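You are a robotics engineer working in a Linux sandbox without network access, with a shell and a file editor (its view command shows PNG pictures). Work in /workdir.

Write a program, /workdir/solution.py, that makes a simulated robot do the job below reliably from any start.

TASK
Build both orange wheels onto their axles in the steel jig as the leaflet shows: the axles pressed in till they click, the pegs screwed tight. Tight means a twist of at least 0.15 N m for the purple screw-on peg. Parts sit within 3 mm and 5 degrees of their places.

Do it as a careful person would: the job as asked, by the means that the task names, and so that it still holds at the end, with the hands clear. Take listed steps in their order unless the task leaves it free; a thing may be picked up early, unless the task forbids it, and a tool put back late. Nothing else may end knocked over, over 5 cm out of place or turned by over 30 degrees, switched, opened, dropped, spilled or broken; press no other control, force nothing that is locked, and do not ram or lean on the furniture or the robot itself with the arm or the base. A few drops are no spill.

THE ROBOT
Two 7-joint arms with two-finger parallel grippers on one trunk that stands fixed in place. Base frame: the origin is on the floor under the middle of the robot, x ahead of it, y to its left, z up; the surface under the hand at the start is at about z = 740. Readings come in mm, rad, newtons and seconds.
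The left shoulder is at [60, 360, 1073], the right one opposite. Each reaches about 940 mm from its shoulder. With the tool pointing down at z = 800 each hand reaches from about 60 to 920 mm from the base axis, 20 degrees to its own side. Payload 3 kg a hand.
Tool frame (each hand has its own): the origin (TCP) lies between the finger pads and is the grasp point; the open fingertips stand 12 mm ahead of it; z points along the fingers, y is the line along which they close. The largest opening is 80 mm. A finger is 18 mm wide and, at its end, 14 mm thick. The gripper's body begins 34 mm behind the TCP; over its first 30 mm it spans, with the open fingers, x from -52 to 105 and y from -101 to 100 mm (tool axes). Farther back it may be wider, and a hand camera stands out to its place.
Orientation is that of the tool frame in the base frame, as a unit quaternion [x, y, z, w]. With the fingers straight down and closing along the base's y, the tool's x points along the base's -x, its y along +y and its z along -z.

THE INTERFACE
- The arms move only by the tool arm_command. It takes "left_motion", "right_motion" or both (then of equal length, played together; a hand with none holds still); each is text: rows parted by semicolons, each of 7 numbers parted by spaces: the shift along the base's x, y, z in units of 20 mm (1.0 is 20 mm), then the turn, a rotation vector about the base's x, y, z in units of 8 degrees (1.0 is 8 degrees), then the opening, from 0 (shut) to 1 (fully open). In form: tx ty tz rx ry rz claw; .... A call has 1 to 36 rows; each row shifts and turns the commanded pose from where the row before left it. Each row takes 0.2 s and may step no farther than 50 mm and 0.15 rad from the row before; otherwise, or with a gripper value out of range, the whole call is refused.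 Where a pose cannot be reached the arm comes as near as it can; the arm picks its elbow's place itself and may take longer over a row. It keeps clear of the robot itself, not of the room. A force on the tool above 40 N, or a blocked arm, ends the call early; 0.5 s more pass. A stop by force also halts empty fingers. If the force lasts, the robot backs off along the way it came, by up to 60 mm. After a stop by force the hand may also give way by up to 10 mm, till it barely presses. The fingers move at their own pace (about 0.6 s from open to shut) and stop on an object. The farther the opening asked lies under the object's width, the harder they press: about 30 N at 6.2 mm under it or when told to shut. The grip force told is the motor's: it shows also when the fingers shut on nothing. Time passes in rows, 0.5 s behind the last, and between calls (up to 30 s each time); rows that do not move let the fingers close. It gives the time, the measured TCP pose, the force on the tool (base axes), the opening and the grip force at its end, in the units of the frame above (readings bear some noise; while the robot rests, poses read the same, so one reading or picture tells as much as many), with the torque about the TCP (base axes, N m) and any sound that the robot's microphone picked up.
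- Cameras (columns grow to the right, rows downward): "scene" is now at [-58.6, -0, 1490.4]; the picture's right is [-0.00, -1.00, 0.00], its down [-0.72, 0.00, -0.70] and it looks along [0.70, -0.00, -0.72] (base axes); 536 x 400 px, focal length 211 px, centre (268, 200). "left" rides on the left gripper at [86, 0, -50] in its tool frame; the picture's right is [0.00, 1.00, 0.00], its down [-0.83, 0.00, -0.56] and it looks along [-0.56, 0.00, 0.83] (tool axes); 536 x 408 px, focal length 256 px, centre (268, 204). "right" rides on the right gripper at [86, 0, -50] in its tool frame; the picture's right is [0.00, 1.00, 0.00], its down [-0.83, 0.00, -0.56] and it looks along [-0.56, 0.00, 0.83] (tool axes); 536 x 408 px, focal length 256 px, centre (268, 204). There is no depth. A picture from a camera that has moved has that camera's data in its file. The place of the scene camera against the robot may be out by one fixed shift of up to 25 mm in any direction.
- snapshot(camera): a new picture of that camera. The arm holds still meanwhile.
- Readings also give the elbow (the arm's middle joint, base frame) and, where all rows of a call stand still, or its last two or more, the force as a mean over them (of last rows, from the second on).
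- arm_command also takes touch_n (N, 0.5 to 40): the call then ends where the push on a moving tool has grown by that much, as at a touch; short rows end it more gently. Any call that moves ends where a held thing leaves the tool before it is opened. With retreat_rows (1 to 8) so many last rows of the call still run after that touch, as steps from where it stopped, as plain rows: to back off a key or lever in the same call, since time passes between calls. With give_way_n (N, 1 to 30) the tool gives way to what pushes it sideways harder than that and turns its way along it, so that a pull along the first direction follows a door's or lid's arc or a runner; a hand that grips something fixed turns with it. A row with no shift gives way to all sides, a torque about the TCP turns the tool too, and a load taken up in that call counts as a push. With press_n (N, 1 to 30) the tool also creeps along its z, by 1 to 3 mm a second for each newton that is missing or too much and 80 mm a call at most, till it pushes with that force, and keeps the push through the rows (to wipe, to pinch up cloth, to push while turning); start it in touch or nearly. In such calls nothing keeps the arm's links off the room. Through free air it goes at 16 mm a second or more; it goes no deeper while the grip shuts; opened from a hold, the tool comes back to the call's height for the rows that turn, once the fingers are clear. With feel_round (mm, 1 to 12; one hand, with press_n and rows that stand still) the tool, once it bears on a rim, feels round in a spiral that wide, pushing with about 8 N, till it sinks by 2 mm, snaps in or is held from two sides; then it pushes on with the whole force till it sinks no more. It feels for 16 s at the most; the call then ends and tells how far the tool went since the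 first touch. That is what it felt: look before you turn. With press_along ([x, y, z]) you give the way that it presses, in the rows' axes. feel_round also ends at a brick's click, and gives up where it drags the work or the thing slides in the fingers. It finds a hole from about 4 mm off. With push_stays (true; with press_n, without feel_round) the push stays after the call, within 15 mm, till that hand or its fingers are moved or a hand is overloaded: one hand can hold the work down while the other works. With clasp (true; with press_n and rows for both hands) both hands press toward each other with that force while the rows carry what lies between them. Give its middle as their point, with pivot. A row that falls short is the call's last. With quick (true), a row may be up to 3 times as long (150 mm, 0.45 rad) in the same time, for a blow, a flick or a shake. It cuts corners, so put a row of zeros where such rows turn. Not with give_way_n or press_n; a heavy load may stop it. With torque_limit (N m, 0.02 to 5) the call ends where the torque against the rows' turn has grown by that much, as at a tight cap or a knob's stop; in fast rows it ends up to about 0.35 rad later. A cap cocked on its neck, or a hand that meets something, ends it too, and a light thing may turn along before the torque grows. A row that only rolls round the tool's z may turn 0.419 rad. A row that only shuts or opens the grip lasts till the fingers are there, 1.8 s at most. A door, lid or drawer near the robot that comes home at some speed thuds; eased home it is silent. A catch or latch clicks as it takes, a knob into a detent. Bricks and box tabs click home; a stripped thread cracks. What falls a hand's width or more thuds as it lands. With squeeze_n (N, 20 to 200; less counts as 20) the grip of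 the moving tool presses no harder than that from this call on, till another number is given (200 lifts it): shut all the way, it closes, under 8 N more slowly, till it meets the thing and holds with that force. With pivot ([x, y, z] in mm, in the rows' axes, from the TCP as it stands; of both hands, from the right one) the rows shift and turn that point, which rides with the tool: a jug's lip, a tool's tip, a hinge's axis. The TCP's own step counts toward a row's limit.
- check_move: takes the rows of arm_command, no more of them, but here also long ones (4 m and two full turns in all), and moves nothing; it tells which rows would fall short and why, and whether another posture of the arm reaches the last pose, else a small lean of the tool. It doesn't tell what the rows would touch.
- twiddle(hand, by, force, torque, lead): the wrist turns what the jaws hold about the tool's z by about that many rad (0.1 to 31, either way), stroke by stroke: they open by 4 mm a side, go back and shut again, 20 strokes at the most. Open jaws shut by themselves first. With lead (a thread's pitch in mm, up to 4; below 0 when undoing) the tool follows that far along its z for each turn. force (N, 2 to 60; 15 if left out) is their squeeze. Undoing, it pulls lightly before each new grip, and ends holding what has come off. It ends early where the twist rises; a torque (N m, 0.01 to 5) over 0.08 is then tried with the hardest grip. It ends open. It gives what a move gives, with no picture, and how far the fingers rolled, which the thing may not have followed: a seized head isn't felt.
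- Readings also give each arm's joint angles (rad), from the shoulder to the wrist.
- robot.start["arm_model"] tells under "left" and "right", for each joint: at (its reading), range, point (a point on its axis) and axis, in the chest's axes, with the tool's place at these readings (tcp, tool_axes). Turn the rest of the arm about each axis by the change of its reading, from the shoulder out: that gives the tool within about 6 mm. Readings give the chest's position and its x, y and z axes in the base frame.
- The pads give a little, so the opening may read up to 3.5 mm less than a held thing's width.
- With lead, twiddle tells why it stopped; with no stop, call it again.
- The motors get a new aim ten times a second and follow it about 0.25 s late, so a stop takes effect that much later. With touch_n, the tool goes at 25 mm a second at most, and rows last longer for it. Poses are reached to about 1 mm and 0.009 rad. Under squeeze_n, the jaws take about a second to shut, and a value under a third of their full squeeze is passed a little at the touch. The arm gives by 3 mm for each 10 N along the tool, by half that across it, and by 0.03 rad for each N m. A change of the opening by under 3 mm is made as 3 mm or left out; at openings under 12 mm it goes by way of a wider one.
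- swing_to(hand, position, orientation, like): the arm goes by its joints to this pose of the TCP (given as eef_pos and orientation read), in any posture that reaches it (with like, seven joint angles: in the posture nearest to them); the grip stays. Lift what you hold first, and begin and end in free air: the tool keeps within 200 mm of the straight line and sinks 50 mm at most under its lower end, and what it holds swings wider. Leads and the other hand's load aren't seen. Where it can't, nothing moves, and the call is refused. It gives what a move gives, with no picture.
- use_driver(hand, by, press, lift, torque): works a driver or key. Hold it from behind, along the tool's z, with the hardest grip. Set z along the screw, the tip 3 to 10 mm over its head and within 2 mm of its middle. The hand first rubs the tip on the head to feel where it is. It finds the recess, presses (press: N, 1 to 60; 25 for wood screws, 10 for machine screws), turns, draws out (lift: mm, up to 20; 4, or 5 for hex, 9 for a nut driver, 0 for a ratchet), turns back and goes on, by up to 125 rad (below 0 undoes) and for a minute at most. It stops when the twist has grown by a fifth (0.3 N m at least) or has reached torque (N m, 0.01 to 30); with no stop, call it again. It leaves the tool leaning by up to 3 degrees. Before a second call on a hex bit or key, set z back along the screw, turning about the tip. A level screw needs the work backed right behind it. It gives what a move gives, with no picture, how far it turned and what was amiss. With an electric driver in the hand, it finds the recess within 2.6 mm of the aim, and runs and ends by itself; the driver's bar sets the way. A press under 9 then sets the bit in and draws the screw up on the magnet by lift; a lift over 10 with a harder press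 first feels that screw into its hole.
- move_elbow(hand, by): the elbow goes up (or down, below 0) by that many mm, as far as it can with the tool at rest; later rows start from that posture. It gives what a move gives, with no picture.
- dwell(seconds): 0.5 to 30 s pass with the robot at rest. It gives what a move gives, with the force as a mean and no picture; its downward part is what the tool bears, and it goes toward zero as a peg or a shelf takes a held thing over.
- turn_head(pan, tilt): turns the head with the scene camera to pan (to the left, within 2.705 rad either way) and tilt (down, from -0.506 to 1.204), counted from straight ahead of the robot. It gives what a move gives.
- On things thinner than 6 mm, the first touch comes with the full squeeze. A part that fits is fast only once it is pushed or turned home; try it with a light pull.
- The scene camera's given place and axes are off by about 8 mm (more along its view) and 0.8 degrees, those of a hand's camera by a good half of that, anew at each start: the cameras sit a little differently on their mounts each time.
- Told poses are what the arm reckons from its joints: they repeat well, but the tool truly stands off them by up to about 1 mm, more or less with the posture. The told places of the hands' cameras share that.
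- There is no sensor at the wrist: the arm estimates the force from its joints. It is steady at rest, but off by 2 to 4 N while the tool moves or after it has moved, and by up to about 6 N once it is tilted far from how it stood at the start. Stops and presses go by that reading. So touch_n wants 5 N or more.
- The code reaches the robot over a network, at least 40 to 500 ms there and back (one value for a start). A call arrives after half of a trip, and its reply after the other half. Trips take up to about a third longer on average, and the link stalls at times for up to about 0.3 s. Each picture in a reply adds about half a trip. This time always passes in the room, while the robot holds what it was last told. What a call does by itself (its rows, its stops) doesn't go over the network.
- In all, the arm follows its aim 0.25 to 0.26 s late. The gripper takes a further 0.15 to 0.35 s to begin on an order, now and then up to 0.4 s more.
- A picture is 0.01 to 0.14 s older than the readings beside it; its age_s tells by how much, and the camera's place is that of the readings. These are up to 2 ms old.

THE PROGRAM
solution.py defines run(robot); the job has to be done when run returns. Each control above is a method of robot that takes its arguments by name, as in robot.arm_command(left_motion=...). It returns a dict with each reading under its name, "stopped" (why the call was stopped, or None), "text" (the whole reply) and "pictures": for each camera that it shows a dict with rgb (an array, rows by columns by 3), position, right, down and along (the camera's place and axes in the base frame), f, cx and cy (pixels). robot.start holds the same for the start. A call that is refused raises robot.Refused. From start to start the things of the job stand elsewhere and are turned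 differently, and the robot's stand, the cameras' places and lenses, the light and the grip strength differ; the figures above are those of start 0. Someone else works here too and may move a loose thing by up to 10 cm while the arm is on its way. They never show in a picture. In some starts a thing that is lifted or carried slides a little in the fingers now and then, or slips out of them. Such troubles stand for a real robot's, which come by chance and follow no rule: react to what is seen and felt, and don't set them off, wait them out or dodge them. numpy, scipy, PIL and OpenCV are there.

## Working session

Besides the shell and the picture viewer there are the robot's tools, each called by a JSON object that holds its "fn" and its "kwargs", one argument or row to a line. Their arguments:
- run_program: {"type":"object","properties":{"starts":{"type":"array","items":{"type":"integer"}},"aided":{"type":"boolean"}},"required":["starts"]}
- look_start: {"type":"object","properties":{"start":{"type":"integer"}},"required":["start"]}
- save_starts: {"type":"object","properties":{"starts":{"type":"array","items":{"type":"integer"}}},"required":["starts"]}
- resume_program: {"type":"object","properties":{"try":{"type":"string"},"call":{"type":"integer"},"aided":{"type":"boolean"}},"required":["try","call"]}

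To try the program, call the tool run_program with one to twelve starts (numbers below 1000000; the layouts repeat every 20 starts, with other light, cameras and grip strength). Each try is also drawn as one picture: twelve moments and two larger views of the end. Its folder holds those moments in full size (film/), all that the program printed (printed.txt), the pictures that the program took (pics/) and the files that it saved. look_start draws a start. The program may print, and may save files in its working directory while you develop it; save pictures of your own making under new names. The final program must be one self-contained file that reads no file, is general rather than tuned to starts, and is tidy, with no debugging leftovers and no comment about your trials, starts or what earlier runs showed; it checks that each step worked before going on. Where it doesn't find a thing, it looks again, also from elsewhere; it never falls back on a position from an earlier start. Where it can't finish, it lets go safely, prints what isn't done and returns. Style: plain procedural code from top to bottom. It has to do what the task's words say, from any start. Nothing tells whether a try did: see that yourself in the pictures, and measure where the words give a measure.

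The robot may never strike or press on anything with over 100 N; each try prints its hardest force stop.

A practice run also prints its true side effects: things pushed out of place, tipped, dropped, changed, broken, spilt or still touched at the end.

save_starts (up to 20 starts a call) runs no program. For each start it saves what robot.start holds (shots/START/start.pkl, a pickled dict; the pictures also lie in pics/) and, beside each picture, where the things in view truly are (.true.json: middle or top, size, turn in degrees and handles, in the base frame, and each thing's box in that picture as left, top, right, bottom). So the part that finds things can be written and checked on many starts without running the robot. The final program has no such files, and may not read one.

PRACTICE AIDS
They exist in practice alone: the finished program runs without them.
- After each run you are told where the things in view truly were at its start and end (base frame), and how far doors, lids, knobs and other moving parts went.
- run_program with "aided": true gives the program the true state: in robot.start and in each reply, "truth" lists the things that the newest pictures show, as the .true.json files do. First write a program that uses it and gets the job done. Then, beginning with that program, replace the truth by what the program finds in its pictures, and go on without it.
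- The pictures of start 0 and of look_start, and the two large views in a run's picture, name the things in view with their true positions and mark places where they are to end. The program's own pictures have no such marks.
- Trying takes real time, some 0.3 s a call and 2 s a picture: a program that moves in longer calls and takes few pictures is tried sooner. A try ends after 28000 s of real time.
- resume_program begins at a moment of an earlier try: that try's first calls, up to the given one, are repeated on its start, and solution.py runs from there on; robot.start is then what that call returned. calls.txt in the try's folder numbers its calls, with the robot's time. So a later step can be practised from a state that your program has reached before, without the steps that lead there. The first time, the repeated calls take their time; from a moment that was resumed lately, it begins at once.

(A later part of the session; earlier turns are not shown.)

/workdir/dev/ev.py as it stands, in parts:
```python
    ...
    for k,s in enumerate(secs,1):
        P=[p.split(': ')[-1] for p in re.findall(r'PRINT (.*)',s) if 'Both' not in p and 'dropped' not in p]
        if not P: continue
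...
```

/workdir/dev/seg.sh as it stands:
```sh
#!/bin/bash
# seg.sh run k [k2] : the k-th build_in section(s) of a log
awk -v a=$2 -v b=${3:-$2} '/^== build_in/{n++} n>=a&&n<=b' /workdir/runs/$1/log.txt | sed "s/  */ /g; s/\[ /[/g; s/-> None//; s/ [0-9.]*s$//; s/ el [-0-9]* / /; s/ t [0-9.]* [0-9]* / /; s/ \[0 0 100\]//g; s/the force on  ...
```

{"fn": "run_program", "kwargs": {
  "starts": [62,63,64,65,66,67,68,69,70,71,77,79],
  "aided": true
}}

```text
start 62: the program ran to its end; ended at 1349 s after 657 calls; force stops 1, the hardest at 40 N; side effects: none; picture: runs/015_start62/film.png
truly, at the start (base frame, mm): short gold spacer middle [646.0, 231.0, 764.0], turned -90.0 degrees; blue wheel bearing middle [571.0, 231.0, 763.0], turned -90.0 degrees; short gold spacer middle [646.0, -159.0, 764.0], turned -90.0 degrees; blue wheel bearing middle [571.0, 301.0, 763.0], turned -90.0 degrees; silver core tube middle [571.0, 371.0, 765.0], turned -90.0 degrees; orange scooter wheel middle [746.0, 316.0, 774.0], turned -90.0 degrees; long red spacer middle [646.0, 301.0, 767.0], turned -90.0 degrees; blue wheel bearing middle [571.0, -159.0, 763.0], turned -90.0 degrees; long red spacer middle [646.0, -229.0, 767.0], turned -90.0 degrees; blue wheel bearing middle [571.0, -229.0, 763.0], turned -90.0 degrees; silver core tube middle [571.0, -299.0, 765.0], turned -90.0 degrees; orange scooter wheel middle [746.0, -244.0, 774.0], turned -90.0 degrees; silver short axle middle [751.0, -124.0, 782.0], turned -90.0 degrees; purple screw-on peg middle [525.0, 340.0, 775.0], turned -80.0 degrees; black long axle middle [751.0, 196.0, 788.0], turned -90.0 degrees; purple screw-on peg middle [646.0, -299.0, 775.0], turned -90.0 degrees
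truly, at the end (base frame, mm): short gold spacer middle [646.0, 231.0, 764.0], turned -90.0 degrees; short gold spacer middle [646.0, -159.0, 764.0], turned -90.0 degrees; orange scooter wheel middle [746.0, 316.0, 774.0], turned -90.0 degrees; blue wheel bearing middle [571.0, -159.0, 763.0], turned -90.0 degrees; long red spacer middle [646.0, -229.0, 767.0], turned -90.0 degrees; blue wheel bearing middle [571.0, -229.0, 763.0], turned -90.0 degrees; silver core tube middle [571.0, -299.0, 765.0], turned -90.0 degrees; orange scooter wheel middle [746.0, -244.0, 774.0], turned -90.0 degrees; silver short axle middle [616.0, 106.0, 805.0], turned -43.0 degrees; purple screw-on peg middle [525.0, 340.0, 775.0], turned -80.0 degrees; black long axle middle [712.0, 114.0, 757.0], turned -148.0 degrees; purple screw-on peg middle [646.0, -299.0, 775.0], turned -90.0 degrees; teal t-shirt middle [776.0, -488.0, 775.0], its own corners (two of the hem, then the upper outer ends) [[781.0, -407.0, 742.0], [799.0, -483.0, 741.0], [678.0, -504.0, 741.0], [849.0, -427.0, 743.0]], the middle of its top edge [724.0, -580.0, 742.0], 17% lying open; steel wheel jig middle [616.0, 36.0, 767.0], turned -90.0 degrees; wheel board middle [666.0, 36.0, 754.0], turned -90.0 degrees
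GIVEN UP the black axle does not get onto the black axle

start 63: the program ran to its end; ended at 322 s after 155 calls; force stops 0; side effects: none; picture: runs/015_start63/film.png
truly, at the start (base frame, mm): short gold spacer middle [646.0, 231.0, 764.0], turned -90.0 degrees; blue wheel bearing middle [571.0, 231.0, 763.0], turned -90.0 degrees; short gold spacer middle [646.0, -159.0, 764.0], turned -90.0 degrees; blue wheel bearing middle [571.0, 301.0, 763.0], turned -90.0 degrees; silver core tube middle [571.0, 371.0, 765.0], turned -90.0 degrees; orange scooter wheel middle [746.0, 316.0, 774.0], turned -90.0 degrees; long red spacer middle [646.0, 301.0, 767.0], turned -90.0 degrees; blue wheel bearing middle [571.0, -159.0, 763.0], turned -90.0 degrees; long red spacer middle [646.0, -229.0, 767.0], turned -90.0 degrees; blue wheel bearing middle [571.0, -229.0, 763.0], turned -90.0 degrees; silver core tube middle [571.0, -299.0, 765.0], turned -90.0 degrees; orange scooter wheel middle [746.0, -244.0, 774.0], turned -90.0 degrees; silver short axle middle [751.0, -124.0, 782.0], turned -90.0 degrees; purple screw-on peg middle [707.0, 135.0, 775.0], turned 33.0 degrees; black long axle middle [751.0, 196.0, 788.0], turned -90.0 degrees; purple screw-on peg middle [646.0, -299.0, 775.0], turned -90.0 degrees
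truly, at the end (base frame, mm): short gold spacer middle [646.0, -159.0, 764.0], turned -90.0 degrees; orange scooter wheel middle [746.0, 316.0, 774.0], turned -90.0 degrees; blue wheel bearing middle [571.0, -159.0, 763.0], turned -90.0 degrees; long red spacer middle [646.0, -229.0, 767.0], turned -90.0 degrees; blue wheel bearing middle [571.0, -229.0, 763.0], turned -90.0 degrees; silver core tube middle [571.0, -299.0, 765.0], turned -90.0 degrees; orange scooter wheel middle [746.0, -244.0, 774.0], turned -90.0 degrees; purple screw-on peg middle [707.0, 135.0, 775.0], turned 33.0 degrees; black long axle middle [616.0, -34.0, 811.0], turned 24.0 degrees; purple screw-on peg middle [646.0, -299.0, 775.0], turned -90.0 degrees; teal t-shirt middle [776.0, -488.0, 775.0], its own corners (two of the hem, then the upper outer ends) [[781.0, -407.0, 742.0], [799.0, -483.0, 741.0], [678.0, -504.0, 741.0], [849.0, -427.0, 743.0]], the middle of its top edge [724.0, -580.0, 742.0], 17% lying open; steel wheel jig middle [616.0, 36.0, 767.0], turned -90.0 degrees; wheel board middle [666.0, 36.0, 754.0], turned -90.0 degrees

start 64: the program ran to its end; ended at 660 s after 282 calls; force stops 1, the hardest at 40 N; side effects: none; picture: runs/015_start64/film.png
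truly, at the start (base frame, mm): short gold spacer middle [596.0, 181.0, 764.0], turned -90.0 degrees; blue wheel bearing middle [521.0, 181.0, 763.0], turned -90.0 degrees; short gold spacer middle [596.0, -209.0, 764.0], turned -90.0 degrees; blue wheel bearing middle [521.0, 251.0, 763.0], turned -90.0 degrees; orange scooter wheel middle [696.0, 266.0, 774.0], turned -90.0 degrees; long red spacer middle [596.0, 251.0, 767.0], turned -90.0 degrees; blue wheel bearing middle [521.0, -209.0, 763.0], turned -90.0 degrees; long red spacer middle [596.0, -279.0, 767.0], turned -90.0 degrees; blue wheel bearing middle [521.0, -279.0, 763.0], turned -90.0 degrees; silver core tube middle [521.0, -349.0, 765.0], turned -90.0 degrees; orange scooter wheel middle [696.0, -294.0, 774.0], turned -90.0 degrees; silver short axle middle [701.0, -174.0, 782.0], turned -90.0 degrees; purple screw-on peg middle [693.0, 92.0, 775.0], turned 50.0 degrees; black long axle middle [701.0, 146.0, 788.0], turned -90.0 degrees; purple screw-on peg middle [635.0, -392.0, 775.0], turned -74.0 degrees; steel wheel jig middle [566.0, -14.0, 767.0], turned -90.0 degrees
truly, at the end (base frame, mm): short gold spacer middle [565.0, 56.0, 788.0], turned -151.0 degrees; short gold spacer middle [596.0, -209.0, 764.0], turned -90.0 degrees; orange scooter wheel middle [696.0, 266.0, 774.0], turned -90.0 degrees; blue wheel bearing middle [521.0, -209.0, 763.0], turned -90.0 degrees; long red spacer middle [596.0, -279.0, 767.0], turned -90.0 degrees; blue wheel bearing middle [521.0, -279.0, 763.0], turned -90.0 degrees; silver core tube middle [521.0, -349.0, 765.0], turned -90.0 degrees; orange scooter wheel middle [696.0, -294.0, 774.0], turned -90.0 degrees; silver short axle middle [566.0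, 56.0, 805.0], turned -32.0 degrees; purple screw-on peg middle [693.0, 92.0, 775.0], turned 50.0 degrees; black long axle middle [566.0, -84.0, 811.0], turned -36.0 degrees; purple screw-on peg middle [635.0, -392.0, 775.0], turned -74.0 degrees; teal t-shirt middle [726.0, -538.0, 775.0], its own corners (two of the hem, then the upper outer ends) [[731.0, -457.0, 742.0], [749.0, -533.0, 741.0], [628.0, -554.0, 741.0], [799.0, -477.0, 743.0]], the middle of its top edge [674.0, -630.0, 742.0], 17% lying open; steel wheel jig middle [566.0, -14.0, 767.0], turned -90.0 degrees; wheel board middle [616.0, -14.0, 754.0], turned -90.0 degrees

start 65: the program ran to its end; ended at 324 s after 152 calls; force stops 0; side effects: none; picture: runs/015_start65/film.png
truly, at the start (base frame, mm): short gold spacer middle [746.0, 281.0, 764.0], turned -90.0 degrees; blue wheel bearing middle [671.0, 281.0, 763.0], turned -90.0 degrees; short gold spacer middle [746.0, -109.0, 764.0], turned -90.0 degrees; blue wheel bearing middle [671.0, 351.0, 763.0], turned -90.0 degrees; silver core tube middle [671.0, 421.0, 765.0], turned -90.0 degrees; orange scooter wheel middle [846.0, 366.0, 774.0], turned -90.0 degrees; long red spacer middle [746.0, 351.0, 767.0], turned -90.0 degrees; blue wheel bearing middle [671.0, -109.0, 763.0], turned -90.0 degrees; long red spacer middle [746.0, -179.0, 767.0], turned -90.0 degrees; blue wheel bearing middle [671.0, -179.0, 763.0], turned -90.0 degrees; silver core tube middle [671.0, -249.0, 765.0], turned -90.0 degrees; orange scooter wheel middle [846.0, -194.0, 774.0], turned -90.0 degrees; silver short axle middle [851.0, -74.0, 782.0], turned -90.0 degrees; purple screw-on peg middle [842.0, 505.0, 757.0], turned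 176.0 degrees; black long axle middle [851.0, 246.0, 788.0], turned -90.0 degrees; purple screw-on peg middle [746.0, -249.0, 775.0], turned -90.0 degrees
truly, at the end (base frame, mm): short gold spacer middle [746.0, -109.0, 764.0], turned -90.0 degrees; orange scooter wheel middle [846.0, 366.0, 774.0], turned -90.0 degrees; blue wheel bearing middle [671.0, -109.0, 763.0], turned -90.0 degrees; long red spacer middle [746.0, -179.0, 767.0], turned -90.0 degrees; blue wheel bearing middle [671.0, -179.0, 763.0], turned -90.0 degrees; silver core tube middle [671.0, -249.0, 765.0], turned -90.0 degrees; orange scooter wheel middle [846.0, -194.0, 774.0], turned -90.0 degrees; purple screw-on peg middle [842.0, 505.0, 757.0], turned 176.0 degrees; black long axle middle [716.0, 16.0, 811.0], turned 16.0 degrees; purple screw-on peg middle [746.0, -249.0, 775.0], turned -90.0 degrees; teal t-shirt middle [876.0, -437.0, 775.0], its own corners (two of the hem, then the upper outer ends) [[881.0, -357.0, 742.0], [899.0, -433.0, 741.0], [778.0, -454.0, 741.0], [949.0, -377.0, 743.0]], the middle of its top edge [824.0, -530.0, 742.0], 17% lying open; steel wheel jig middle [716.0, 86.0, 767.0], turned -90.0 degrees; wheel board middle [766.0, 86.0, 754.0], turned -90.0 degrees

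start 66: the program ran to its end; ended at 319 s after 127 calls; force stops 0; side effects: none; picture: runs/015_start66/film.png
truly, at the start (base frame, mm): short gold spacer middle [596.0, 281.0, 764.0], turned -90.0 degrees; blue wheel bearing middle [521.0, 281.0, 763.0], turned -90.0 degrees; short gold spacer middle [596.0, -109.0, 764.0], turned -90.0 degrees; blue wheel bearing middle [521.0, 351.0, 763.0], turned -90.0 degrees; silver core tube middle [521.0, 421.0, 765.0], turned -90.0 degrees; orange scooter wheel middle [696.0, 366.0, 774.0], turned -90.0 degrees; long red spacer middle [596.0, 351.0, 767.0], turned -90.0 degrees; blue wheel bearing middle [521.0, -109.0, 763.0], turned -90.0 degrees; long red spacer middle [596.0, -179.0, 767.0], turned -90.0 degrees; blue wheel bearing middle [521.0, -179.0, 763.0], turned -90.0 degrees; silver core tube middle [521.0, -249.0, 765.0], turned -90.0 degrees; orange scooter wheel middle [696.0, -194.0, 774.0], turned -90.0 degrees; silver short axle middle [701.0, -74.0, 782.0], turned -90.0 degrees; purple screw-on peg middle [658.0, 196.0, 775.0], turned -83.0 degrees; black long axle middle [701.0, 246.0, 788.0], turned -90.0 degrees; purple screw-on peg middle [641.0, -338.0, 757.0], turned -176.0 degrees
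truly, at the end (base frame, mm): short gold spacer middle [596.0, 281.0, 764.0], turned -90.0 degrees; short gold spacer middle [596.0, -109.0, 764.0], turned -90.0 degrees; blue wheel bearing middle [521.0, 351.0, 763.0], turned -90.0 degrees; silver core tube middle [521.0, 421.0, 765.0], turned -90.0 degrees; orange scooter wheel middle [696.0, 366.0, 774.0], turned -90.0 degrees; long red spacer middle [596.0, 351.0, 767.0], turned -90.0 degrees; blue wheel bearing middle [521.0, -109.0, 763.0], turned -90.0 degrees; long red spacer middle [596.0, -179.0, 767.0], turned -90.0 degrees; blue wheel bearing middle [521.0, -179.0, 763.0], turned -90.0 degrees; silver core tube middle [521.0, -249.0, 765.0], turned -90.0 degrees; orange scooter wheel middle [696.0, -194.0, 774.0], turned -90.0 degrees; silver short axle middle [566.0, 156.0, 805.0], turned -10.0 degrees; purple screw-on peg middle [658.0, 196.0, 775.0], turned -83.0 degrees; black long axle middle [566.0, 16.0, 811.0], turned 19.0 degrees; purple screw-on peg middle [641.0, -338.0, 757.0], turned -176.0 degrees; teal t-shirt middle [726.0, -438.0, 775.0], its own corners (two of the hem, then the upper outer ends) [[731.0, -357.0, 742.0], [749.0, -433.0, 741.0], [628.0, -454.0, 741.0], [799.0, -377.0, 743.0]], the middle of its top edge [674.0, -530.0, 742.0], 17% lying open

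start 67: the program ran to its end; ended at 1509 s after 776 calls; force stops 0; side effects: none; picture: runs/015_start67/film.png
truly, at the start (base frame, mm): short gold spacer middle [696.0, 231.0, 764.0], turned -90.0 degrees; blue wheel bearing middle [621.0, 231.0, 763.0], turned -90.0 degrees; short gold spacer middle [696.0, -159.0, 764.0], turned -90.0 degrees; blue wheel bearing middle [621.0, 301.0, 763.0], turned -90.0 degrees; silver core tube middle [621.0, 371.0, 765.0], turned -90.0 degrees; orange scooter wheel middle [796.0, 316.0, 774.0], turned -90.0 degrees; long red spacer middle [696.0, 301.0, 767.0], turned -90.0 degrees; blue wheel bearing middle [621.0, -159.0, 763.0], turned -90.0 degrees; long red spacer middle [696.0, -229.0, 767.0], turned -90.0 degrees; blue wheel bearing middle [621.0, -229.0, 763.0], turned -90.0 degrees; silver core tube middle [621.0, -299.0, 765.0], turned -90.0 degrees; orange scooter wheel middle [796.0, -244.0, 774.0], turned -90.0 degrees; silver short axle middle [801.0, -124.0, 782.0], turned -90.0 degrees; purple screw-on peg middle [665.0, 395.0, 775.0], turned 16.0 degrees; black long axle middle [801.0, 196.0, 788.0], turned -90.0 degrees; purple screw-on peg middle [671.0, -299.0, 775.0], turned -56.0 degrees
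truly, at the end (base frame, mm): short gold spacer middle [696.0, -159.0, 764.0], turned -90.0 degrees; orange scooter wheel middle [796.0, 316.0, 774.0], turned -90.0 degrees; blue wheel bearing middle [621.0, -159.0, 763.0], turned -90.0 degrees; long red spacer middle [666.0, -34.0, 791.0], turned -87.0 degrees; blue wheel bearing middle [666.0, -34.0, 802.0], turned -86.0 degrees; silver core tube middle [658.0, -64.0, 769.0], turned -84.0 degrees; orange scooter wheel middle [796.0, -244.0, 774.0], turned -90.0 degrees; purple screw-on peg middle [665.0, 395.0, 775.0], turned 16.0 degrees; black long axle middle [666.0, -34.0, 811.0], turned -91.0 degrees; purple screw-on peg middle [671.0, -299.0, 775.0], turned -56.0 degrees; steel wheel jig middle [666.0, 36.0, 767.0], turned -90.0 degrees; wheel board middle [716.0, 36.0, 754.0], turned -90.0 degrees; teal t-shirt middle [826.0, -488.0, 775.0], its own corners (two of the hem, then the upper outer ends) [[831.0, -407.0, 742.0], [849.0, -483.0, 741.0], [728.0, -504.0, 741.0], [899.0, -427.0, 743.0]], the middle of its top edge [774.0, -580.0, 742.0], 17% lying open; wheel leaflet middle [978.0, 36.0, 873.0], turned -90.0 degrees
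GIVEN UP the core tube does not get onto the silver axle
GIVEN UP the arm does not get there

start 68: the program ran to its end; ended at 1457 s after 638 calls; force stops 0; side effects: none; picture: runs/015_start68/film.png
truly, at the start (base frame, mm): short gold spacer middle [696.0, 281.0, 764.0], turned -90.0 degrees; blue wheel bearing middle [621.0, 281.0, 763.0], turned -90.0 degrees; short gold spacer middle [696.0, -109.0, 764.0], turned -90.0 degrees; blue wheel bearing middle [621.0, 351.0, 763.0], turned -90.0 degrees; silver core tube middle [621.0, 421.0, 765.0], turned -90.0 degrees; orange scooter wheel middle [796.0, 366.0, 774.0], turned -90.0 degrees; long red spacer middle [696.0, 351.0, 767.0], turned -90.0 degrees; blue wheel bearing middle [621.0, -109.0, 763.0], turned -90.0 degrees; long red spacer middle [696.0, -179.0, 767.0], turned -90.0 degrees; blue wheel bearing middle [621.0, -179.0, 763.0], turned -90.0 degrees; silver core tube middle [621.0, -249.0, 765.0], turned -90.0 degrees; orange scooter wheel middle [796.0, -194.0, 774.0], turned -90.0 degrees; silver short axle middle [801.0, -74.0, 782.0], turned -90.0 degrees; purple screw-on peg middle [675.0, 433.0, 775.0], turned 95.0 degrees; black long axle middle [801.0, 246.0, 788.0], turned -90.0 degrees; purple screw-on peg middle [822.0, -290.0, 775.0], turned -73.0 degrees
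truly, at the end (base frame, mm): short gold spacer middle [696.0, -109.0, 764.0], turned -90.0 degrees; orange scooter wheel middle [796.0, 366.0, 774.0], turned -90.0 degrees; blue wheel bearing middle [621.0, -109.0, 763.0], turned -90.0 degrees; long red spacer middle [696.0, -179.0, 767.0], turned -90.0 degrees; blue wheel bearing middle [621.0, -179.0, 763.0], turned -90.0 degrees; silver core tube middle [621.0, -249.0, 765.0], turned -90.0 degrees; orange scooter wheel middle [796.0, -194.0, 774.0], turned -90.0 degrees; silver short axle middle [797.0, -66.0, 798.0], turned -88.0 degrees; purple screw-on peg middle [675.0, 433.0, 775.0], turned 95.0 degrees; black long axle middle [666.0, 16.0, 811.0], turned -87.0 degrees; purple screw-on peg middle [822.0, -290.0, 775.0], turned -73.0 degrees; teal t-shirt middle [826.0, -438.0, 775.0], its own corners (two of the hem, then the upper outer ends) [[831.0, -357.0, 742.0], [849.0, -433.0, 741.0], [728.0, -454.0, 741.0], [899.0, -377.0, 743.0]], the middle of its top edge [774.0, -530.0, 742.0], 17% lying open; steel wheel jig middle [666.0, 86.0, 767.0], turned -90.0 degrees; wheel board middle [716.0, 86.0, 754.0], turned -90.0 degrees
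GIVEN UP the silver axle does not get onto the silver axle

start 69: the program ran to its end; ended at 557 s after 228 calls; force stops 0; side effects: none; picture: runs/015_start69/film.png
truly, at the start (base frame, mm): short gold spacer middle [746.0, 181.0, 764.0], turned -90.0 degrees; blue wheel bearing middle [671.0, 181.0, 763.0], turned -90.0 degrees; short gold spacer middle [746.0, -209.0, 764.0], turned -90.0 degrees; blue wheel bearing middle [671.0, 251.0, 763.0], turned -90.0 degrees; silver core tube middle [671.0, 321.0, 765.0], turned -90.0 degrees; orange scooter wheel middle [846.0, 266.0, 774.0], turned -90.0 degrees; long red spacer middle [746.0, 251.0, 767.0], turned -90.0 degrees; blue wheel bearing middle [671.0, -209.0, 763.0], turned -90.0 degrees; long red spacer middle [746.0, -279.0, 767.0], turned -90.0 degrees; blue wheel bearing middle [671.0, -279.0, 763.0], turned -90.0 degrees; silver core tube middle [671.0, -349.0, 765.0], turned -90.0 degrees; orange scooter wheel middle [846.0, -294.0, 774.0], turned -90.0 degrees; silver short axle middle [851.0, -174.0, 782.0], turned -90.0 degrees; purple screw-on peg middle [746.0, 321.0, 775.0], turned -90.0 degrees; black long axle middle [851.0, 146.0, 788.0], turned -90.0 degrees; purple screw-on peg middle [746.0, -338.0, 775.0], turned 69.0 degrees
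truly, at the end (base frame, mm): short gold spacer middle [746.0, -209.0, 764.0], turned -90.0 degrees; orange scooter wheel middle [846.0, 266.0, 774.0], turned -90.0 degrees; blue wheel bearing middle [671.0, -209.0, 763.0], turned -90.0 degrees; long red spacer middle [711.0, -105.0, 771.0], turned -75.0 degrees; blue wheel bearing middle [671.0, -279.0, 763.0], turned -90.0 degrees; silver core tube middle [671.0, -349.0, 765.0], turned -90.0 degrees; orange scooter wheel middle [846.0, -294.0, 774.0], turned -90.0 degrees; purple screw-on peg middle [746.0, 321.0, 775.0], turned -90.0 degrees; black long axle middle [716.0, -84.0, 811.0], turned -90.0 degrees; purple screw-on peg middle [746.0, -338.0, 775.0], turned 69.0 degrees; teal t-shirt middle [876.0, -537.0, 775.0], its own corners (two of the hem, then the upper outer ends) [[881.0, -457.0, 742.0], [899.0, -533.0, 741.0], [778.0, -554.0, 741.0], [949.0, -477.0, 743.0]], the middle of its top edge [824.0, -630.0, 742.0], 17% lying open; steel wheel jig middle [716.0, -14.0, 767.0], turned -90.0 degrees; wheel board middle [766.0, -14.0, 754.0], turned -90.0 degrees
GIVEN UP the red spacer does not get onto the black axle

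start 70: the program ran to its end; ended at 492 s after 285 calls; force stops 0; side effects: rear bearing on the floor; picture: runs/015_start70/film.png
truly, at the start (base frame, mm): short gold spacer middle [596.0, 131.0, 764.0], turned -90.0 degrees; blue wheel bearing middle [521.0, 131.0, 763.0], turned -90.0 degrees; short gold spacer middle [596.0, -259.0, 764.0], turned -90.0 degrees; blue wheel bearing middle [521.0, 201.0, 763.0], turned -90.0 degrees; silver core tube middle [521.0, 271.0, 765.0], turned -90.0 degrees; orange scooter wheel middle [696.0, 216.0, 774.0], turned -90.0 degrees; long red spacer middle [596.0, 201.0, 767.0], turned -90.0 degrees; blue wheel bearing middle [521.0, -259.0, 763.0], turned -90.0 degrees; long red spacer middle [596.0, -329.0, 767.0], turned -90.0 degrees; blue wheel bearing middle [521.0, -329.0, 763.0], turned -90.0 degrees; silver core tube middle [521.0, -399.0, 765.0], turned -90.0 degrees; orange scooter wheel middle [696.0, -344.0, 774.0], turned -90.0 degrees; silver short axle middle [701.0, -224.0, 782.0], turned -90.0 degrees; purple screw-on peg middle [576.0, 266.0, 775.0], turned 142.0 degrees; black long axle middle [701.0, 96.0, 788.0], turned -90.0 degrees; purple screw-on peg middle [571.0, -420.0, 775.0], turned 124.0 degrees
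truly, at the end (base frame, mm): short gold spacer middle [596.0, -259.0, 764.0], turned -90.0 degrees; orange scooter wheel middle [566.0, 5.0, 804.0], turned -90.0 degrees; long red spacer middle [596.0, 201.0, 767.0], turned -90.0 degrees; orange scooter wheel middle [566.0, -134.0, 810.0], turned -90.0 degrees; purple screw-on peg middle [576.0, 266.0, 775.0], turned 142.0 degrees; purple screw-on peg middle [571.0, -420.0, 775.0], turned 124.0 degrees; teal t-shirt middle [726.0, -588.0, 775.0], its own corners (two of the hem, then the upper outer ends) [[731.0, -507.0, 742.0], [749.0, -583.0, 741.0], [628.0, -604.0, 741.0], [799.0, -527.0, 743.0]], the middle of its top edge [674.0, -680.0, 742.0], 17% lying open; steel wheel jig middle [566.0, -64.0, 767.0], turned -90.0 degrees; wheel board middle [616.0, -64.0, 754.0], turned -90.0 degrees
GIVEN UP the bearing is not to be seen
GIVEN UP the bearing is not to be seen

start 71: the program ran to its end; ended at 372 s after 152 calls; force stops 1, the hardest at 40 N; side effects: none; picture: runs/015_start71/film.png
truly, at the start (base frame, mm): short gold spacer middle [596.0, 131.0, 764.0], turned -90.0 degrees; short gold spacer middle [596.0, -259.0, 764.0], turned -90.0 degrees; orange scooter wheel middle [696.0, 216.0, 774.0], turned -90.0 degrees; long red spacer middle [596.0, 201.0, 767.0], turned -90.0 degrees; blue wheel bearing middle [521.0, -259.0, 763.0], turned -90.0 degrees; long red spacer middle [596.0, -329.0, 767.0], turned -90.0 degrees; blue wheel bearing middle [521.0, -329.0, 763.0], turned -90.0 degrees; silver core tube middle [521.0, -399.0, 765.0], turned -90.0 degrees; orange scooter wheel middle [696.0, -344.0, 774.0], turned -90.0 degrees; silver short axle middle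 [701.0, -224.0, 782.0], turned -90.0 degrees; purple screw-on peg middle [514.0, 310.0, 775.0], turned -162.0 degrees; black long axle middle [701.0, 96.0, 788.0], turned -90.0 degrees; purple screw-on peg middle [674.0, -442.0, 775.0], turned 123.0 degrees; wheel board middle [616.0, -64.0, 754.0], turned -90.0 degrees; steel wheel jig middle [566.0, -64.0, 767.0], turned -90.0 degrees; wheel leaflet middle [878.0, -64.0, 873.0], turned -90.0 degrees
truly, at the end (base frame, mm): short gold spacer middle [596.0, -259.0, 764.0], turned -90.0 degrees; orange scooter wheel middle [696.0, 216.0, 774.0], turned -90.0 degrees; blue wheel bearing middle [521.0, -259.0, 763.0], turned -90.0 degrees; long red spacer middle [596.0, -329.0, 767.0], turned -90.0 degrees; blue wheel bearing middle [521.0, -329.0, 763.0], turned -90.0 degrees; silver core tube middle [521.0, -399.0, 765.0], turned -90.0 degrees; orange scooter wheel middle [696.0, -344.0, 774.0], turned -90.0 degrees; silver short axle middle [566.0, 6.0, 805.0], turned 168.0 degrees; purple screw-on peg middle [514.0, 310.0, 775.0], turned -162.0 degrees; black long axle middle [566.0, -134.0, 811.0], turned 17.0 degrees; purple screw-on peg middle [674.0, -442.0, 775.0], turned 123.0 degrees; teal t-shirt middle [726.0, -588.0, 775.0], its own corners (two of the hem, then the upper outer ends) [[731.0, -507.0, 742.0], [749.0, -583.0, 741.0], [628.0, -604.0, 741.0], [799.0, -527.0, 743.0]], the middle of its top edge [674.0, -680.0, 742.0], 17% lying open; steel wheel jig middle [566.0, -64.0, 767.0], turned -90.0 degrees; wheel board middle [616.0, -64.0, 754.0], turned -90.0 degrees

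start 77: the program ran to its end; ended at 969 s after 381 calls; force stops 0; side effects: none; picture: runs/015_start77/film.png
truly, at the start (base frame, mm): short gold spacer middle [696.0, 131.0, 764.0], turned -90.0 degrees; blue wheel bearing middle [621.0, 131.0, 763.0], turned -90.0 degrees; short gold spacer middle [696.0, -259.0, 764.0], turned -90.0 degrees; blue wheel bearing middle [621.0, 201.0, 763.0], turned -90.0 degrees; silver core tube middle [621.0, 271.0, 765.0], turned -90.0 degrees; orange scooter wheel middle [796.0, 216.0, 774.0], turned -90.0 degrees; long red spacer middle [696.0, 201.0, 767.0], turned -90.0 degrees; blue wheel bearing middle [621.0, -259.0, 763.0], turned -90.0 degrees; long red spacer middle [696.0, -329.0, 767.0], turned -90.0 degrees; blue wheel bearing middle [621.0, -329.0, 763.0], turned -90.0 degrees; silver core tube middle [621.0, -399.0, 765.0], turned -90.0 degrees; orange scooter wheel middle [796.0, -344.0, 774.0], turned -90.0 degrees; silver short axle middle [801.0, -224.0, 782.0], turned -90.0 degrees; purple screw-on peg middle [615.0, 363.0, 757.0], turned 5.0 degrees; black long axle middle [801.0, 96.0, 788.0], turned -90.0 degrees; purple screw-on peg middle [719.0, -443.0, 775.0], turned -94.0 degrees
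truly, at the end (base frame, mm): orange scooter wheel middle [666.0, 7.0, 804.0], turned -90.0 degrees; long red spacer middle [666.0, -133.0, 829.0], turned -90.0 degrees; blue wheel bearing middle [666.0, -133.0, 818.0], turned -90.0 degrees; orange scooter wheel middle [666.0, -133.0, 810.0], turned -88.0 degrees; purple screw-on peg middle [666.0, 7.0, 848.0], turned -77.0 degrees; black long axle middle [666.0, -133.0, 811.0], turned -92.0 degrees; purple screw-on peg middle [666.0, -133.0, 860.0], turned -130.0 degrees; teal t-shirt middle [826.0, -588.0, 775.0], its own corners (two of the hem, then the upper outer ends) [[831.0, -507.0, 742.0], [849.0, -583.0, 741.0], [728.0, -604.0, 741.0], [899.0, -527.0, 743.0]], the middle of its top edge [774.0, -680.0, 742.0], 17% lying open; steel wheel jig middle [666.0, -63.0, 767.0], turned -90.0 degrees; wheel board middle [716.0, -64.0, 754.0], turned -90.0 degrees
GIVEN pop test 1
GIVEN pop test 2
GIVEN pop test 1

start 79: the program ran to its end; ended at 1046 s after 391 calls; force stops 0; side effects: none; picture: runs/015_start79/film.png
truly, at the start (base frame, mm): short gold spacer middle [596.0, 131.0, 764.0], turned -90.0 degrees; blue wheel bearing middle [521.0, 131.0, 763.0], turned -90.0 degrees; short gold spacer middle [596.0, -259.0, 764.0], turned -90.0 degrees; blue wheel bearing middle [521.0, 201.0, 763.0], turned -90.0 degrees; silver core tube middle [521.0, 271.0, 765.0], turned -90.0 degrees; orange scooter wheel middle [696.0, 216.0, 774.0], turned -90.0 degrees; long red spacer middle [596.0, 201.0, 767.0], turned -90.0 degrees; blue wheel bearing middle [521.0, -259.0, 763.0], turned -90.0 degrees; long red spacer middle [596.0, -329.0, 767.0], turned -90.0 degrees; blue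 wheel bearing middle [521.0, -329.0, 763.0], turned -90.0 degrees; silver core tube middle [521.0, -399.0, 765.0], turned -90.0 degrees; orange scooter wheel middle [696.0, -344.0, 774.0], turned -90.0 degrees; silver short axle middle [701.0, -224.0, 782.0], turned -90.0 degrees; purple screw-on peg middle [628.0, 355.0, 757.0], turned 177.0 degrees; black long axle middle [701.0, 96.0, 788.0], turned -90.0 degrees; purple screw-on peg middle [581.0, -441.0, 775.0], turned 93.0 degrees
truly, at the end (base frame, mm): blue wheel bearing middle [566.0, 6.0, 812.0], turned -82.0 degrees; orange scooter wheel middle [566.0, 6.0, 804.0], turned -90.0 degrees; long red spacer middle [566.0, -134.0, 829.0], turned -90.0 degrees; blue wheel bearing middle [566.0, -134.0, 818.0], turned -89.0 degrees; orange scooter wheel middle [565.0, -133.0, 810.0], turned -89.0 degrees; purple screw-on peg middle [566.0, 6.0, 848.0], turned 115.0 degrees; purple screw-on peg middle [566.0, -134.0, 860.0], turned 60.0 degrees; teal t-shirt middle [726.0, -588.0, 775.0], its own corners (two of the hem, then the upper outer ends) [[731.0, -507.0, 742.0], [749.0, -583.0, 741.0], [628.0, -604.0, 741.0], [799.0, -527.0, 743.0]], the middle of its top edge [674.0, -680.0, 742.0], 17% lying open; steel wheel jig middle [566.0, -64.0, 767.0], turned -90.0 degrees; wheel board middle [616.0, -64.0, 754.0], turned -90.0 degrees
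Both wheels are built, the axles have clicked in and the pegs are tight.
```

```bash
cd /workdir/dev && cp main.py main_015.py && sed -i "s/if 'Both' not in p and 'dropped' not in p/if 'Both' not in p and 'dropped' not in p and 'Not done' not in p and 'test over' not in p/" ev.py && python ev.py 015 | cut -c1-220; grep TORQUE ../runs/015_start79/log.txt | sed "s/TORQUE //; s/'name': 'purple screw-on peg', //; s/, 'foot_top_z.*//" | tr -d "[{'" | sed 's/left //; s/right //' | tr '\n' ';' | cut -c1-1500; grep -h -B1 "passed its limit" ../runs/015*/log.txt | cut -c1-120
```

```text
62 1 silver axle v13-26 0.05/20 | at ['755 -85 757.5/93'] setdown 2
62 2 black axle v27-236 0.05/-20 DRAGx2 restlessx13 GIVENUP | at ['676 118 757.5/92'] setdown 0
63 1 silver axle v13-26 0.08/-25 | at ['723 -111 757.5/93'] setdown 2
63 2 black axle v27-44 0.08/20 inway | at ['767 172 757.5/92'] setdown 2
64 1 silver axle v13-29 0.3/25 | at ['675 -90 757./93'] setdown 3
64 2 black axle v30-64 0.015/0 DRAGx3 | at ['725 171 765.5/106'] setdown 3
64 3 gold spacer v65-76 0.15/70 inway DRAG | at ['590 158 759.5/90'] setdown 0
65 1 silver axle v15-28 0.15/25 | at ['851 -26 757.5/93'] setdown 2
65 2 black axle v29-42 0.55/0 | at ['812 110 757.5/92'] setdown 2
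66 1 silver axle v13-23 0.55/0 | at ['661 60 757.5/93'] setdown 1
66 2 black axle v24-34 0.3/25 | at ['678 161 757.5/92'] setdown 1
67 1 silver axle v13-30 0.015/0 | at ['822 -144 766./111'] setdown 2
67 2 black axle v31-38 0.12/0 | at ['781 160 788.5/0'] setdown 0
67 7 core tube v51-223 0.55/0 inway DRAG restlessx2 DRAGx3 nottherex3 restlessx5 GIVENUP | at ['653 221 757.5/90'] setdown 0
67 8 core tube v224-255 0.8/0 DRAGx2 noaccess noreach noaccess noreach noaccess noreach GIVENUP | at ['657 -74 769./0'] setdown 0
68 1 silver axle v13-228 0.03/0 notthere nogrip restlessx13 GIVENUP | at ['797 -66 798.5/0'] setdown 0
68 2 black axle v229-236 0.03/0 | at ['797 240 804.5/0'] setdown 0
69 1 silver axle v13-48 0.55/25 SLIP nottherex2 | at ['815 -68 757.5/93'] setdown 3
69 4 red spacer v54-66 0.8/0 DRAG noaccessx14 GIVENUP | at ['719 -113 771.5/0'] setdown 0
70 11 bearing v41-65 0.55/0 GIVENUP | at [] setdown 0
70 12 bearing v66-90 0.6/0 GIVENUP | at [] setdown 0
71 1 silver axle v13-26 0/10 noreach | at ['728 -218 765.5/111'] setdown 2
71 2 black axle v27-40 0/10 | at ['733 83 765.5/106'] setdown 2
77 2 black axle v15-16 GIVENUP | at [] setdown 0
77 10 wheel v38-39 GIVENUP | at [] setdown 0
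77 16 peg v70-79 0/0 GIVENUP | at ['719 -443 775./0'] setdown 0
-35.0 0.16 yaw: 123.0, tilt: 0;-36.3 0.38 yaw: 123.0, tilt: 0;-37.6 0.46 yaw: 122.0, tilt: 0;-39.2 0.36 yaw: 121.0, tilt: 0;-40.7 0.35 yaw: 121.0, tilt: 0;-42.2 0.45 yaw: 120.0, tilt: 0;-43.5 0.47 yaw: 120.0, tilt: 0;-45.0 0.48 yaw: 119.0, tilt: 0;-46.8 0.32 yaw: 119.0, tilt: 0;-51.8 0.18 yaw: 119.0, tilt: 0;-56.8 0.22 yaw: 119.0, tilt: 0;-61.7 0.28 yaw: 119.0, tilt: 0;-66.5 0.2 yaw: 117.0, tilt: 0;-71.6 0.3 yaw: 116.0, tilt: 0;24.1 0.0 yaw: 71.0, tilt: 0;23.0 0.25 yaw: 70.0, tilt: 0;21.6 0.25 yaw: 69.0, tilt: 0;20.1 0.27 yaw: 68.0, tilt: 0;18.6 0.22 yaw: 68.0, tilt: 0;17.1 0.21 yaw: 67.0, tilt: 0;15.3 0.23 yaw: 66.0, tilt: 0;14.3 0.23 yaw: 66.0, tilt: 0;12.4 0.27 yaw: 65.0, tilt: 0;7.2 0.24 yaw: 65.0, tilt: 0;2.3 0.17 yaw: 65.0, tilt: 0;-2.6 0.07 yaw: 65.0, tilt: 0;-7.6 0.41 yaw: 65.0, tilt: 0;-12.3 0.39 yaw: 61.0, tilt: 0;
51 r {'touch_n': 5} [ 396.1 -253.8  752.5] e [ 0.4 -0.3  0.3] F [1.1, 0.3, 1.6] g 6.7 foot [ 378.3 -207.4  745.3] el -29
52 r  [ 396.  -253.6  752.6] e [ 0.3 -0.1  0.4] F [1.9, 1.8, -0.5] g 31.7  el -294 t 118.5 295 the force on the tool pas
--
53 l  [376.4  50.2 776.5] e [-0.9  0.3 -0.4] F [1.4, 0.2, 0.2] g 6.6 foot [349.7  23.8 770.1] el 277 t 132.7 339 
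54 l {'touch_n': 5} [377.3  50.  752.5] e [0.1 0.1 1.6] F [-0.3, -2.5, 0.1] g 6.6 foot [350.6  23.6 746.2] el 264 t 135.
--
115 l  [335.1 194.4 778.7] e [0.4 0.4 0.1] F [-2.4, -2.3, 0.2] g 6.7 foot [358.8 237.7 775.4] el 323 t 287.2 587 
116 l {'touch_n': 5} [335.6 194.9 756.5] e [0.9 0.8 3.9] F [-2.0, 1.4, 1.6] g 6.7 foot [359.2 238.3 753.1] el 327 t 289.
```

```bash
cd /workdir/dev && grep -h "'lead'" ../runs/01[145]*/log.txt | sed 's/.* g //; s/ el .* t [0-9.]* [0-9]*//' | sort | uniq -c | cut -c1-150; grep -h -A0 "twiddle" ../runs/015_start79/calls.txt | cut -c1-400; ls ../runs/015_start79 | grep -v "^s0" ; grep -h "twist rose" -r ../runs/00*/printed.txt ../runs/00*/log.txt 2>/dev/null | head -2 | cut -c1-600
```

```text
      1 50.5  the twist at the wrist rose to the torque asked for fingers rolled=4.538 strokes=4
      1 50.8  t 832.8 2188 the twist at the wrist rose to the torque asked for fingers rolled=4.538 strokes=4
      1 50.8  t 939.2 2322 the twist at the wrist rose to the torque asked for fingers rolled=4.555 strokes=4
      1 50.9  the twist at the wrist rose to the torque asked for fingers rolled=4.538 strokes=4
      1 51.1  t 732.2 1863  fingers rolled=17.977 strokes=7
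      1 51.1  t 789.4 2016 the twist at the wrist rose to the torque asked for fingers rolled=4.468 strokes=4
      1 51.1  t 796.1 2072  fingers rolled=15.708 strokes=6
      1 51.3   fingers rolled=15.708 strokes=6
      1 51.8  t 682.6 1678  fingers rolled=17.977 strokes=7
      1 52.1   fingers rolled=15.708 strokes=6
      1 52.1  t 749.7 1887  fingers rolled=15.708 strokes=6
      1 52.2  t 901.5 2212  fingers rolled=15.708 strokes=6
      2 52.4   fingers rolled=17.977 strokes=7
      1 52.5  t 549.9 1284 the twist at the wrist rose to the torque asked for fingers rolled=2.356 strokes=4
      1 52.5  t 831.4 2175 the twist at the wrist rose to the torque asked for fingers rolled=4.538 strokes=4
      1 52.6  t 756.2 2052 the twist at the wrist rose to the torque asked for fingers rolled=4.538 strokes=4
      1 52.6  t 827.5 1971 the twist at the wrist rose to the torque asked for fingers rolled=4.992 strokes=4
      1 52.7  t 835.4 1999  fingers rolled=17.977 strokes=7
      1 52.7  t 864.2 2075 the twist at the wrist rose to the torque asked for fingers rolled=4.538 strokes=4
      1 52.8  t 604.8 1518 the twist at the wrist rose to the torque asked for fingers rolled=2.356 strokes=3
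      1 52.8  the twist at the wrist rose to the torque asked for fingers rolled=4.084 strokes=4
      1 52.9  t 624.4 1583 the twist at the wrist rose to the torque asked for fingers rolled=2.583 strokes=3
      1 53.0  t 552.6 1434 the twist at the wrist rose to the torque asked for fingers rolled=3.194 strokes=4
      1 53.0  t 602.6 1417 the twist at the wrist rose to the torque asked for fingers rolled=3.211 strokes=4
      1 53.0  t 661.2 1483 the twist at the wrist rose to the torque asked for fingers rolled=2.356 strokes=3
      1 53.1  t 515.6 1159  fingers rolled=15.708 strokes=6
      1 53.1  t 586.5 1486 the twist at the wrist rose to the torque asked for fingers rolled=2.356 strokes=3
      1 53.1  t 638.5 1572 the twist at the wrist rose to the torque asked for fingers rolled=2.374 strokes=3
      1 53.1  t 858.0 2191 the twist at the wrist rose to the torque asked for fingers rolled=4.66 strokes=4
      1 53.1  the twist at the wrist rose to the torque asked for fingers rolled=4.328 strokes=4
      1 53.2   fingers rolled=15.708 strokes=6
      1 53.2  t 576.0 1377 the twist at the wrist rose to the torque asked for fingers rolled=2.496 strokes=3
      1 53.2  t 578.5 1428  fingers rolled=15.708 strokes=6
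      1 53.2  t 620.1 1457 the twist at the wrist rose to the torque asked for fingers rolled=2.356 strokes=3
      1 53.2  t 623.2 1382 the twist at the wrist rose to the torque asked for fingers rolled=3.211 strokes=4
      1 53.2  t 829.2 2079 the twist at the wrist rose to the torque asked for fingers rolled=4.363 strokes=4
      1 53.2  the twist at the wrist rose to the torque asked for fingers rolled=2.548 strokes=3
      1 53.2  the twist at the wrist rose to the torque asked for fingers rolled=2.618 strokes=3
      2 53.2  the twist at the wrist rose to the torque asked for fingers rolled=3.211 strokes=4
      1 53.3  t 828.4 1965  fingers rolled=15.708 strokes=6
      1 53.4  t 450.4 931  fingers rolled=19.548 strokes=7
      1 53.4  t 653.3 1731  fingers rolled=17.977 strokes=7
      1 53.4  t 718.6 1936  fingers rolled=15.708 strokes=6
      3 53.5   fingers rolled=15.708 strokes=6
      2 53.5   fingers rolled=18.151 strokes=7
      1 53.5   fingers rolled=19.548 strokes=7
      1 53.5  t 481.7 1045  fingers rolled=19.548 strokes=7
      1 53.5  t 514.1 1194  fingers rolled=19.722 strokes=7
      1 53.5  t 548.3 1284  fingers rolled=15.708 strokes=6
      1 53.5  t 758.0 1884  fingers rolled=17.977 strokes=7
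      1 53.5  t 821.6 2083  fingers rolled=15.708 strokes=6
      1 53.6  t 520.8 1020  fingers rolled=19.373 strokes=7
      1 53.6  t 533.2 1230  fingers rolled=19.548 strokes=7
      1 53.6  t 586.8 1251  fingers rolled=15.708 strokes=6
      1 53.6  t 597.4 1480  fingers rolled=15.708 strokes=6
      1 53.6  t 723.3 1653  fingers rolled=17.628 strokes=7
      1 53.6  t 729.7 1866  fingers rolled=17.977 strokes=7
      1 53.6  t 767.1 1778  fingers rolled=17.977 strokes=7
      1 53.6  t 789.2 1858  fingers rolled=15.708 strokes=6
      1 53.6  t 792.8 1965  fingers rolled=15.708 strokes=6
      1 53.6  t 794.3 2063  fingers rolled=15.708 strokes=6
      1 53.6  t 808.8 1999 the twist at the wrist rose to the torque asked for fingers rolled=5.341 strokes=4
      1 53.7   fingers rolled=19.548 strokes=7
      1 53.7  t 655.5 1581  fingers rolled=17.977 strokes=7
      1 53.7  t 720.4 1784  fingers rolled=15.708 strokes=6
      1 53.7  t 757.3 1888 the twist at the wrist rose to the torque asked for fingers rolled=4.538 strokes=4
      1 53.7  t 769.5 1885  fingers rolled=15.708 strokes=6
      1 53.8  t 449.8 1059  fingers rolled=19.548 strokes=7
      1 53.8  t 500.2 1191  fingers rolled=19.722 strokes=7
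      1 53.8  t 501.4 1073  fingers rolled=19.373 strokes=7
      1 53.8  t 515.6 1308  fingers rolled=15.708 strokes=6
      1 53.8  t 529.2 1135  fingers rolled=19.548 strokes=7
      1 53.8  t 548.9 1213  fingers rolled=19.548 strokes=7
      1 53.8  t 561.5 1401  fingers rolled=15.708 strokes=6
      1 53.8  t 566.4 1295  fingers rolled=15.708 strokes=6
      1 53.8  t 593.4 1360  fingers rolled=15.708 strokes=6
      1 53.8  t 612.4 1465  fingers rolled=15.708 strokes=6
      1 53.8  t 628.0 1357  fingers rolled=19.373 strokes=7
      1 53.8  t 693.4 1590  fingers rolled=15.708 strokes=6
      1 53.8  t 704.3 1693  fingers rolled=17.628 strokes=7
      1 53.8  t 714.5 1961  fingers rolled=17.977 strokes=7
      1 53.8  t 727.4 1769  fingers rolled=18.151 strokes=7
      1 53.8  t 729.5 1708 the twist at the wrist rose to the torque asked for fingers rolled=3.211 strokes=4
      1 53.8  t 775.5 2152  fingers rolled=15.708 strokes=6
      1 53.8  t 810.4 2257 the twist at the wrist rose to the torque asked for fingers rolled=4.538 strokes=4
      1 53.9  t 574.8 1176  fingers rolled=19.548 strokes=7
      1 53.9  t 636.1 1395  fingers rolled=15.708 strokes=6
      2 54.0   fingers rolled=15.708 strokes=6
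      2 54.0   fingers rolled=19.373 strokes=7
261 610.8 s twiddle
262 672.2 s twiddle
263 698.4 s twiddle
--
289 817.6 s twiddle
290 881.0 s twiddle
291 916.1 s twiddle
calls.txt
film
film.png
joints.pkl
log.txt
model.pkl
pics
printed.txt
s100_clearhands.pkl
s101_clearhands.pkl
solution.py
```

```bash
cd /workdir/dev && W=400 ./seg.sh 015_start62 2 | grep "# locate\|still\|==\|# seek" | sed 's/((v[^)]*) <[^>]*>)//; s/(v[0-9]* <[^>]*>)//; s/black axle //g' | head -20; echo;  W=400 ./seg.sh 015_start67 7 | grep "# locate\|still\|==\|# seek\|PRINT" | sed 's/((v[^)]*) <[^>]*>)//; s/(v[0-9]* <[^>]*>)//; s/core tube //g' | head -22; echo; W=400 ./seg.sh 015_start68 1 | grep "# locate\|still\|==\|# seek\|PRINT" | sed 's/((v[^)]*) <[^>]*>)//; s/(v[0-9]* <[^>]*>)//; s/silver axle //g' | head -22
```

```text
== build_in (<black [616.1 -34.1]> 774.61)
 # locate  -> True <[750.9 195.2 788.1]> 0.81 TRUE [751. 196. 788.5] tilt 0
== seek (<[744.2 183.7 877.2]>)
 # seek (<[744.2 183.7 877.2]>)  <[675.4 117. 757.6] [-46 89 0]>TRUE [676. 118. 757.5] tilt 92
 # locate  -> True <[678.1 120.2 758.2] [-45 89 -1]> 0.78 TRUE [676. 118. 757.5] tilt 92
== draw_aside (left <[678.1 120.2 758.2] [-45 89 -1]>)
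== seek (<[678.1 120.2 758.2] [-45 89 -1]>)
 # seek (<[678.1 120.2 758.2] [-45 89 -1]>)  <[689.4 115.7 757.7] [-50 86 -2]>TRUE [690. 116. 757.5] tilt 92
 # locate  -> True <[689. 115.4 757.3] [-50 87 -5]> 0.80 TRUE [690. 116. 757.5] tilt 92
== draw_aside (left <[689. 115.4 757.3] [-50 87 -5]>)
== seek (<[689. 115.4 757.3] [-50 87 -5]>)
 # seek (<[689. 115.4 757.3] [-50 87 -5]>)  <[711.6 113.9 757.6] [-53 85 -3]>TRUE [712. 114. 757.] tilt 92
 # locate  -> True <[714.1 116.2 758.1] [-53 85 0]> 0.80 TRUE [712. 114. 757.] tilt 92
 # is_still_there  -> False
 # locate  -> True <[714.2 116.2 758.1] [-53 85 0]> 0.81 TRUE [712. 114. 757.] tilt 92
 # is_still_there  -> False
 # locate  -> True <[714.2 116. 758. ] [-53 85 0]> 0.82 TRUE [712. 114. 757.] tilt 92
 # is_still_there  -> False
 # locate  -> True <[714.2 115.8 758.1] [-53 85 0]> 0.82 TRUE [712. 114. 757.] tilt 92
 # is_still_there  -> False

== build_in (<silver [666.1 106.4]> 798.30)
 # locate  -> True <[620.8 371.3 764.3]> 1.37 TRUE [620. 371. 765.] tilt 2
PRINT FORCED 0.55/0
PRINT The for the silver axle: dropped.
== seek (<[645.5 225.6 855.1]>)
 # seek (<[645.5 225.6 855.1]>)  <[799.7 -123.3 763.2]>TRUE [653. 221. 757.5] tilt 90
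 # locate  -> False <[797.2 -125.8 762. ] [24 16 96]> 0.90 TRUE [653. 221. 757.5] tilt 90
 # locate  -> True <[796.6 -125.9 762.2] [36 14 92]> 0.86 TRUE [653. 221. 757.5] tilt 90
 # is_still_there  -> True
PRINT The for the silver axle: something is in the way of the fingers.
 # locate  -> True <[795.8 -123.7 760.5] [49 6 87]> 0.95 TRUE [653. 221. 757.5] tilt 90
== draw_aside (right <[795.8 -123.7 760.5] [49 6 87]>)
PRINT The for the silver axle: it lay where the fingers had no room.
== seek (<[795.8 -123.7 760.5] [49 6 87]>)
 # seek (<[795.8 -123.7 760.5] [49 6 87]>)  <[800.4 -123.3 769.6] [-99 -13 0]>TRUE [621. -299. 765.] tilt 2
 # locate  -> True <[799.5 -125.8 771.7] [96 28 0]> 0.94 TRUE [653. 221. 757.5] tilt 90
 # is_still_there  -> False
 # locate  -> True <[800.2 -125.4 770.8] [-86 -52 2]> 0.89 TRUE [653. 221. 757.5] tilt 90
 # is_still_there  -> False
 # locate  -> False <[800.8 -125.3 770. ] [-67 -70 26]> 0.83 TRUE [653. 221. 757.5] tilt 90
 # locate  -> False <[801.3 -124.9 769.7] [-32 -89 31]> 0.81 TRUE [653. 221. 757.5] tilt 90
 # locate  -> False <[799.8 -124.1 769.9] [-65 -72 26]> 0.90 TRUE [653. 221. 757.5] tilt 90

== build_in (<silver [665.3 156.2]> 774.25)
 # locate  -> True <[800.7 -72.7 781.8]> 0.50 TRUE [801. -74. 782.5] tilt 0
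PRINT FORCED 0.03/0
PRINT The for the silver axle: dropped.
== seek (<[796.6 -65.9 858.4]>)
 # seek (<[796.6 -65.9 858.4]>)  <[793.2 -65.4 775.5] [-63 -43 64]>TRUE [797. -66. 798.5] tilt 0
 # locate  -> True <[794.8 -66.7 774.4] [-68 -44 59]> 0.43 TRUE [797. -66. 798.5] tilt 0
 # is_still_there  -> False
PRINT The for the silver axle: it is not where it was.
== seek (<[794.8 -66.7 774.4] [-68 -44 59]>)
 # seek (<[794.8 -66.7 774.4] [-68 -44 59]>)  <[785.4 -76.4 783.6] [54 61 -58]>TRUE [797. -66. 798.5] tilt 0
 # locate  -> False <[785.5 -77.7 788.2] [44 48 -75]> 0.52 TRUE [797. -66. 798.5] tilt 0
 # locate  -> True <[785.3 -75.9 788.7] [45 43 -78]> 0.52 TRUE [797. -66. 798.5] tilt 0
 # is_still_there  -> True
PRINT The for the silver axle: the fingers did not close on it.
== seek (<[785.3 -75.9 788.7] [45 43 -78]>)
 # seek (<[785.3 -75.9 788.7] [45 43 -78]>)  <[787.2 -62.5 783.1] [-68 26 69]>TRUE [797. -66. 798.5] tilt 0
 # locate  -> False <[777.6 -58.8 787. ] [-76 23 60]> 0.51 TRUE [797. -66. 798.5] tilt 0
 # locate  -> True <[777.4 -59.5 788.3] [-72 22 66]> 0.56 TRUE [797. -66. 798.5] tilt 0
 # is_still_there  -> False
 # locate  -> True <[777.6 -59.3 788.2] [-72 23 65]> 0.53 TRUE [797. -66. 798.5] tilt 0
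 # is_still_there  -> False
```

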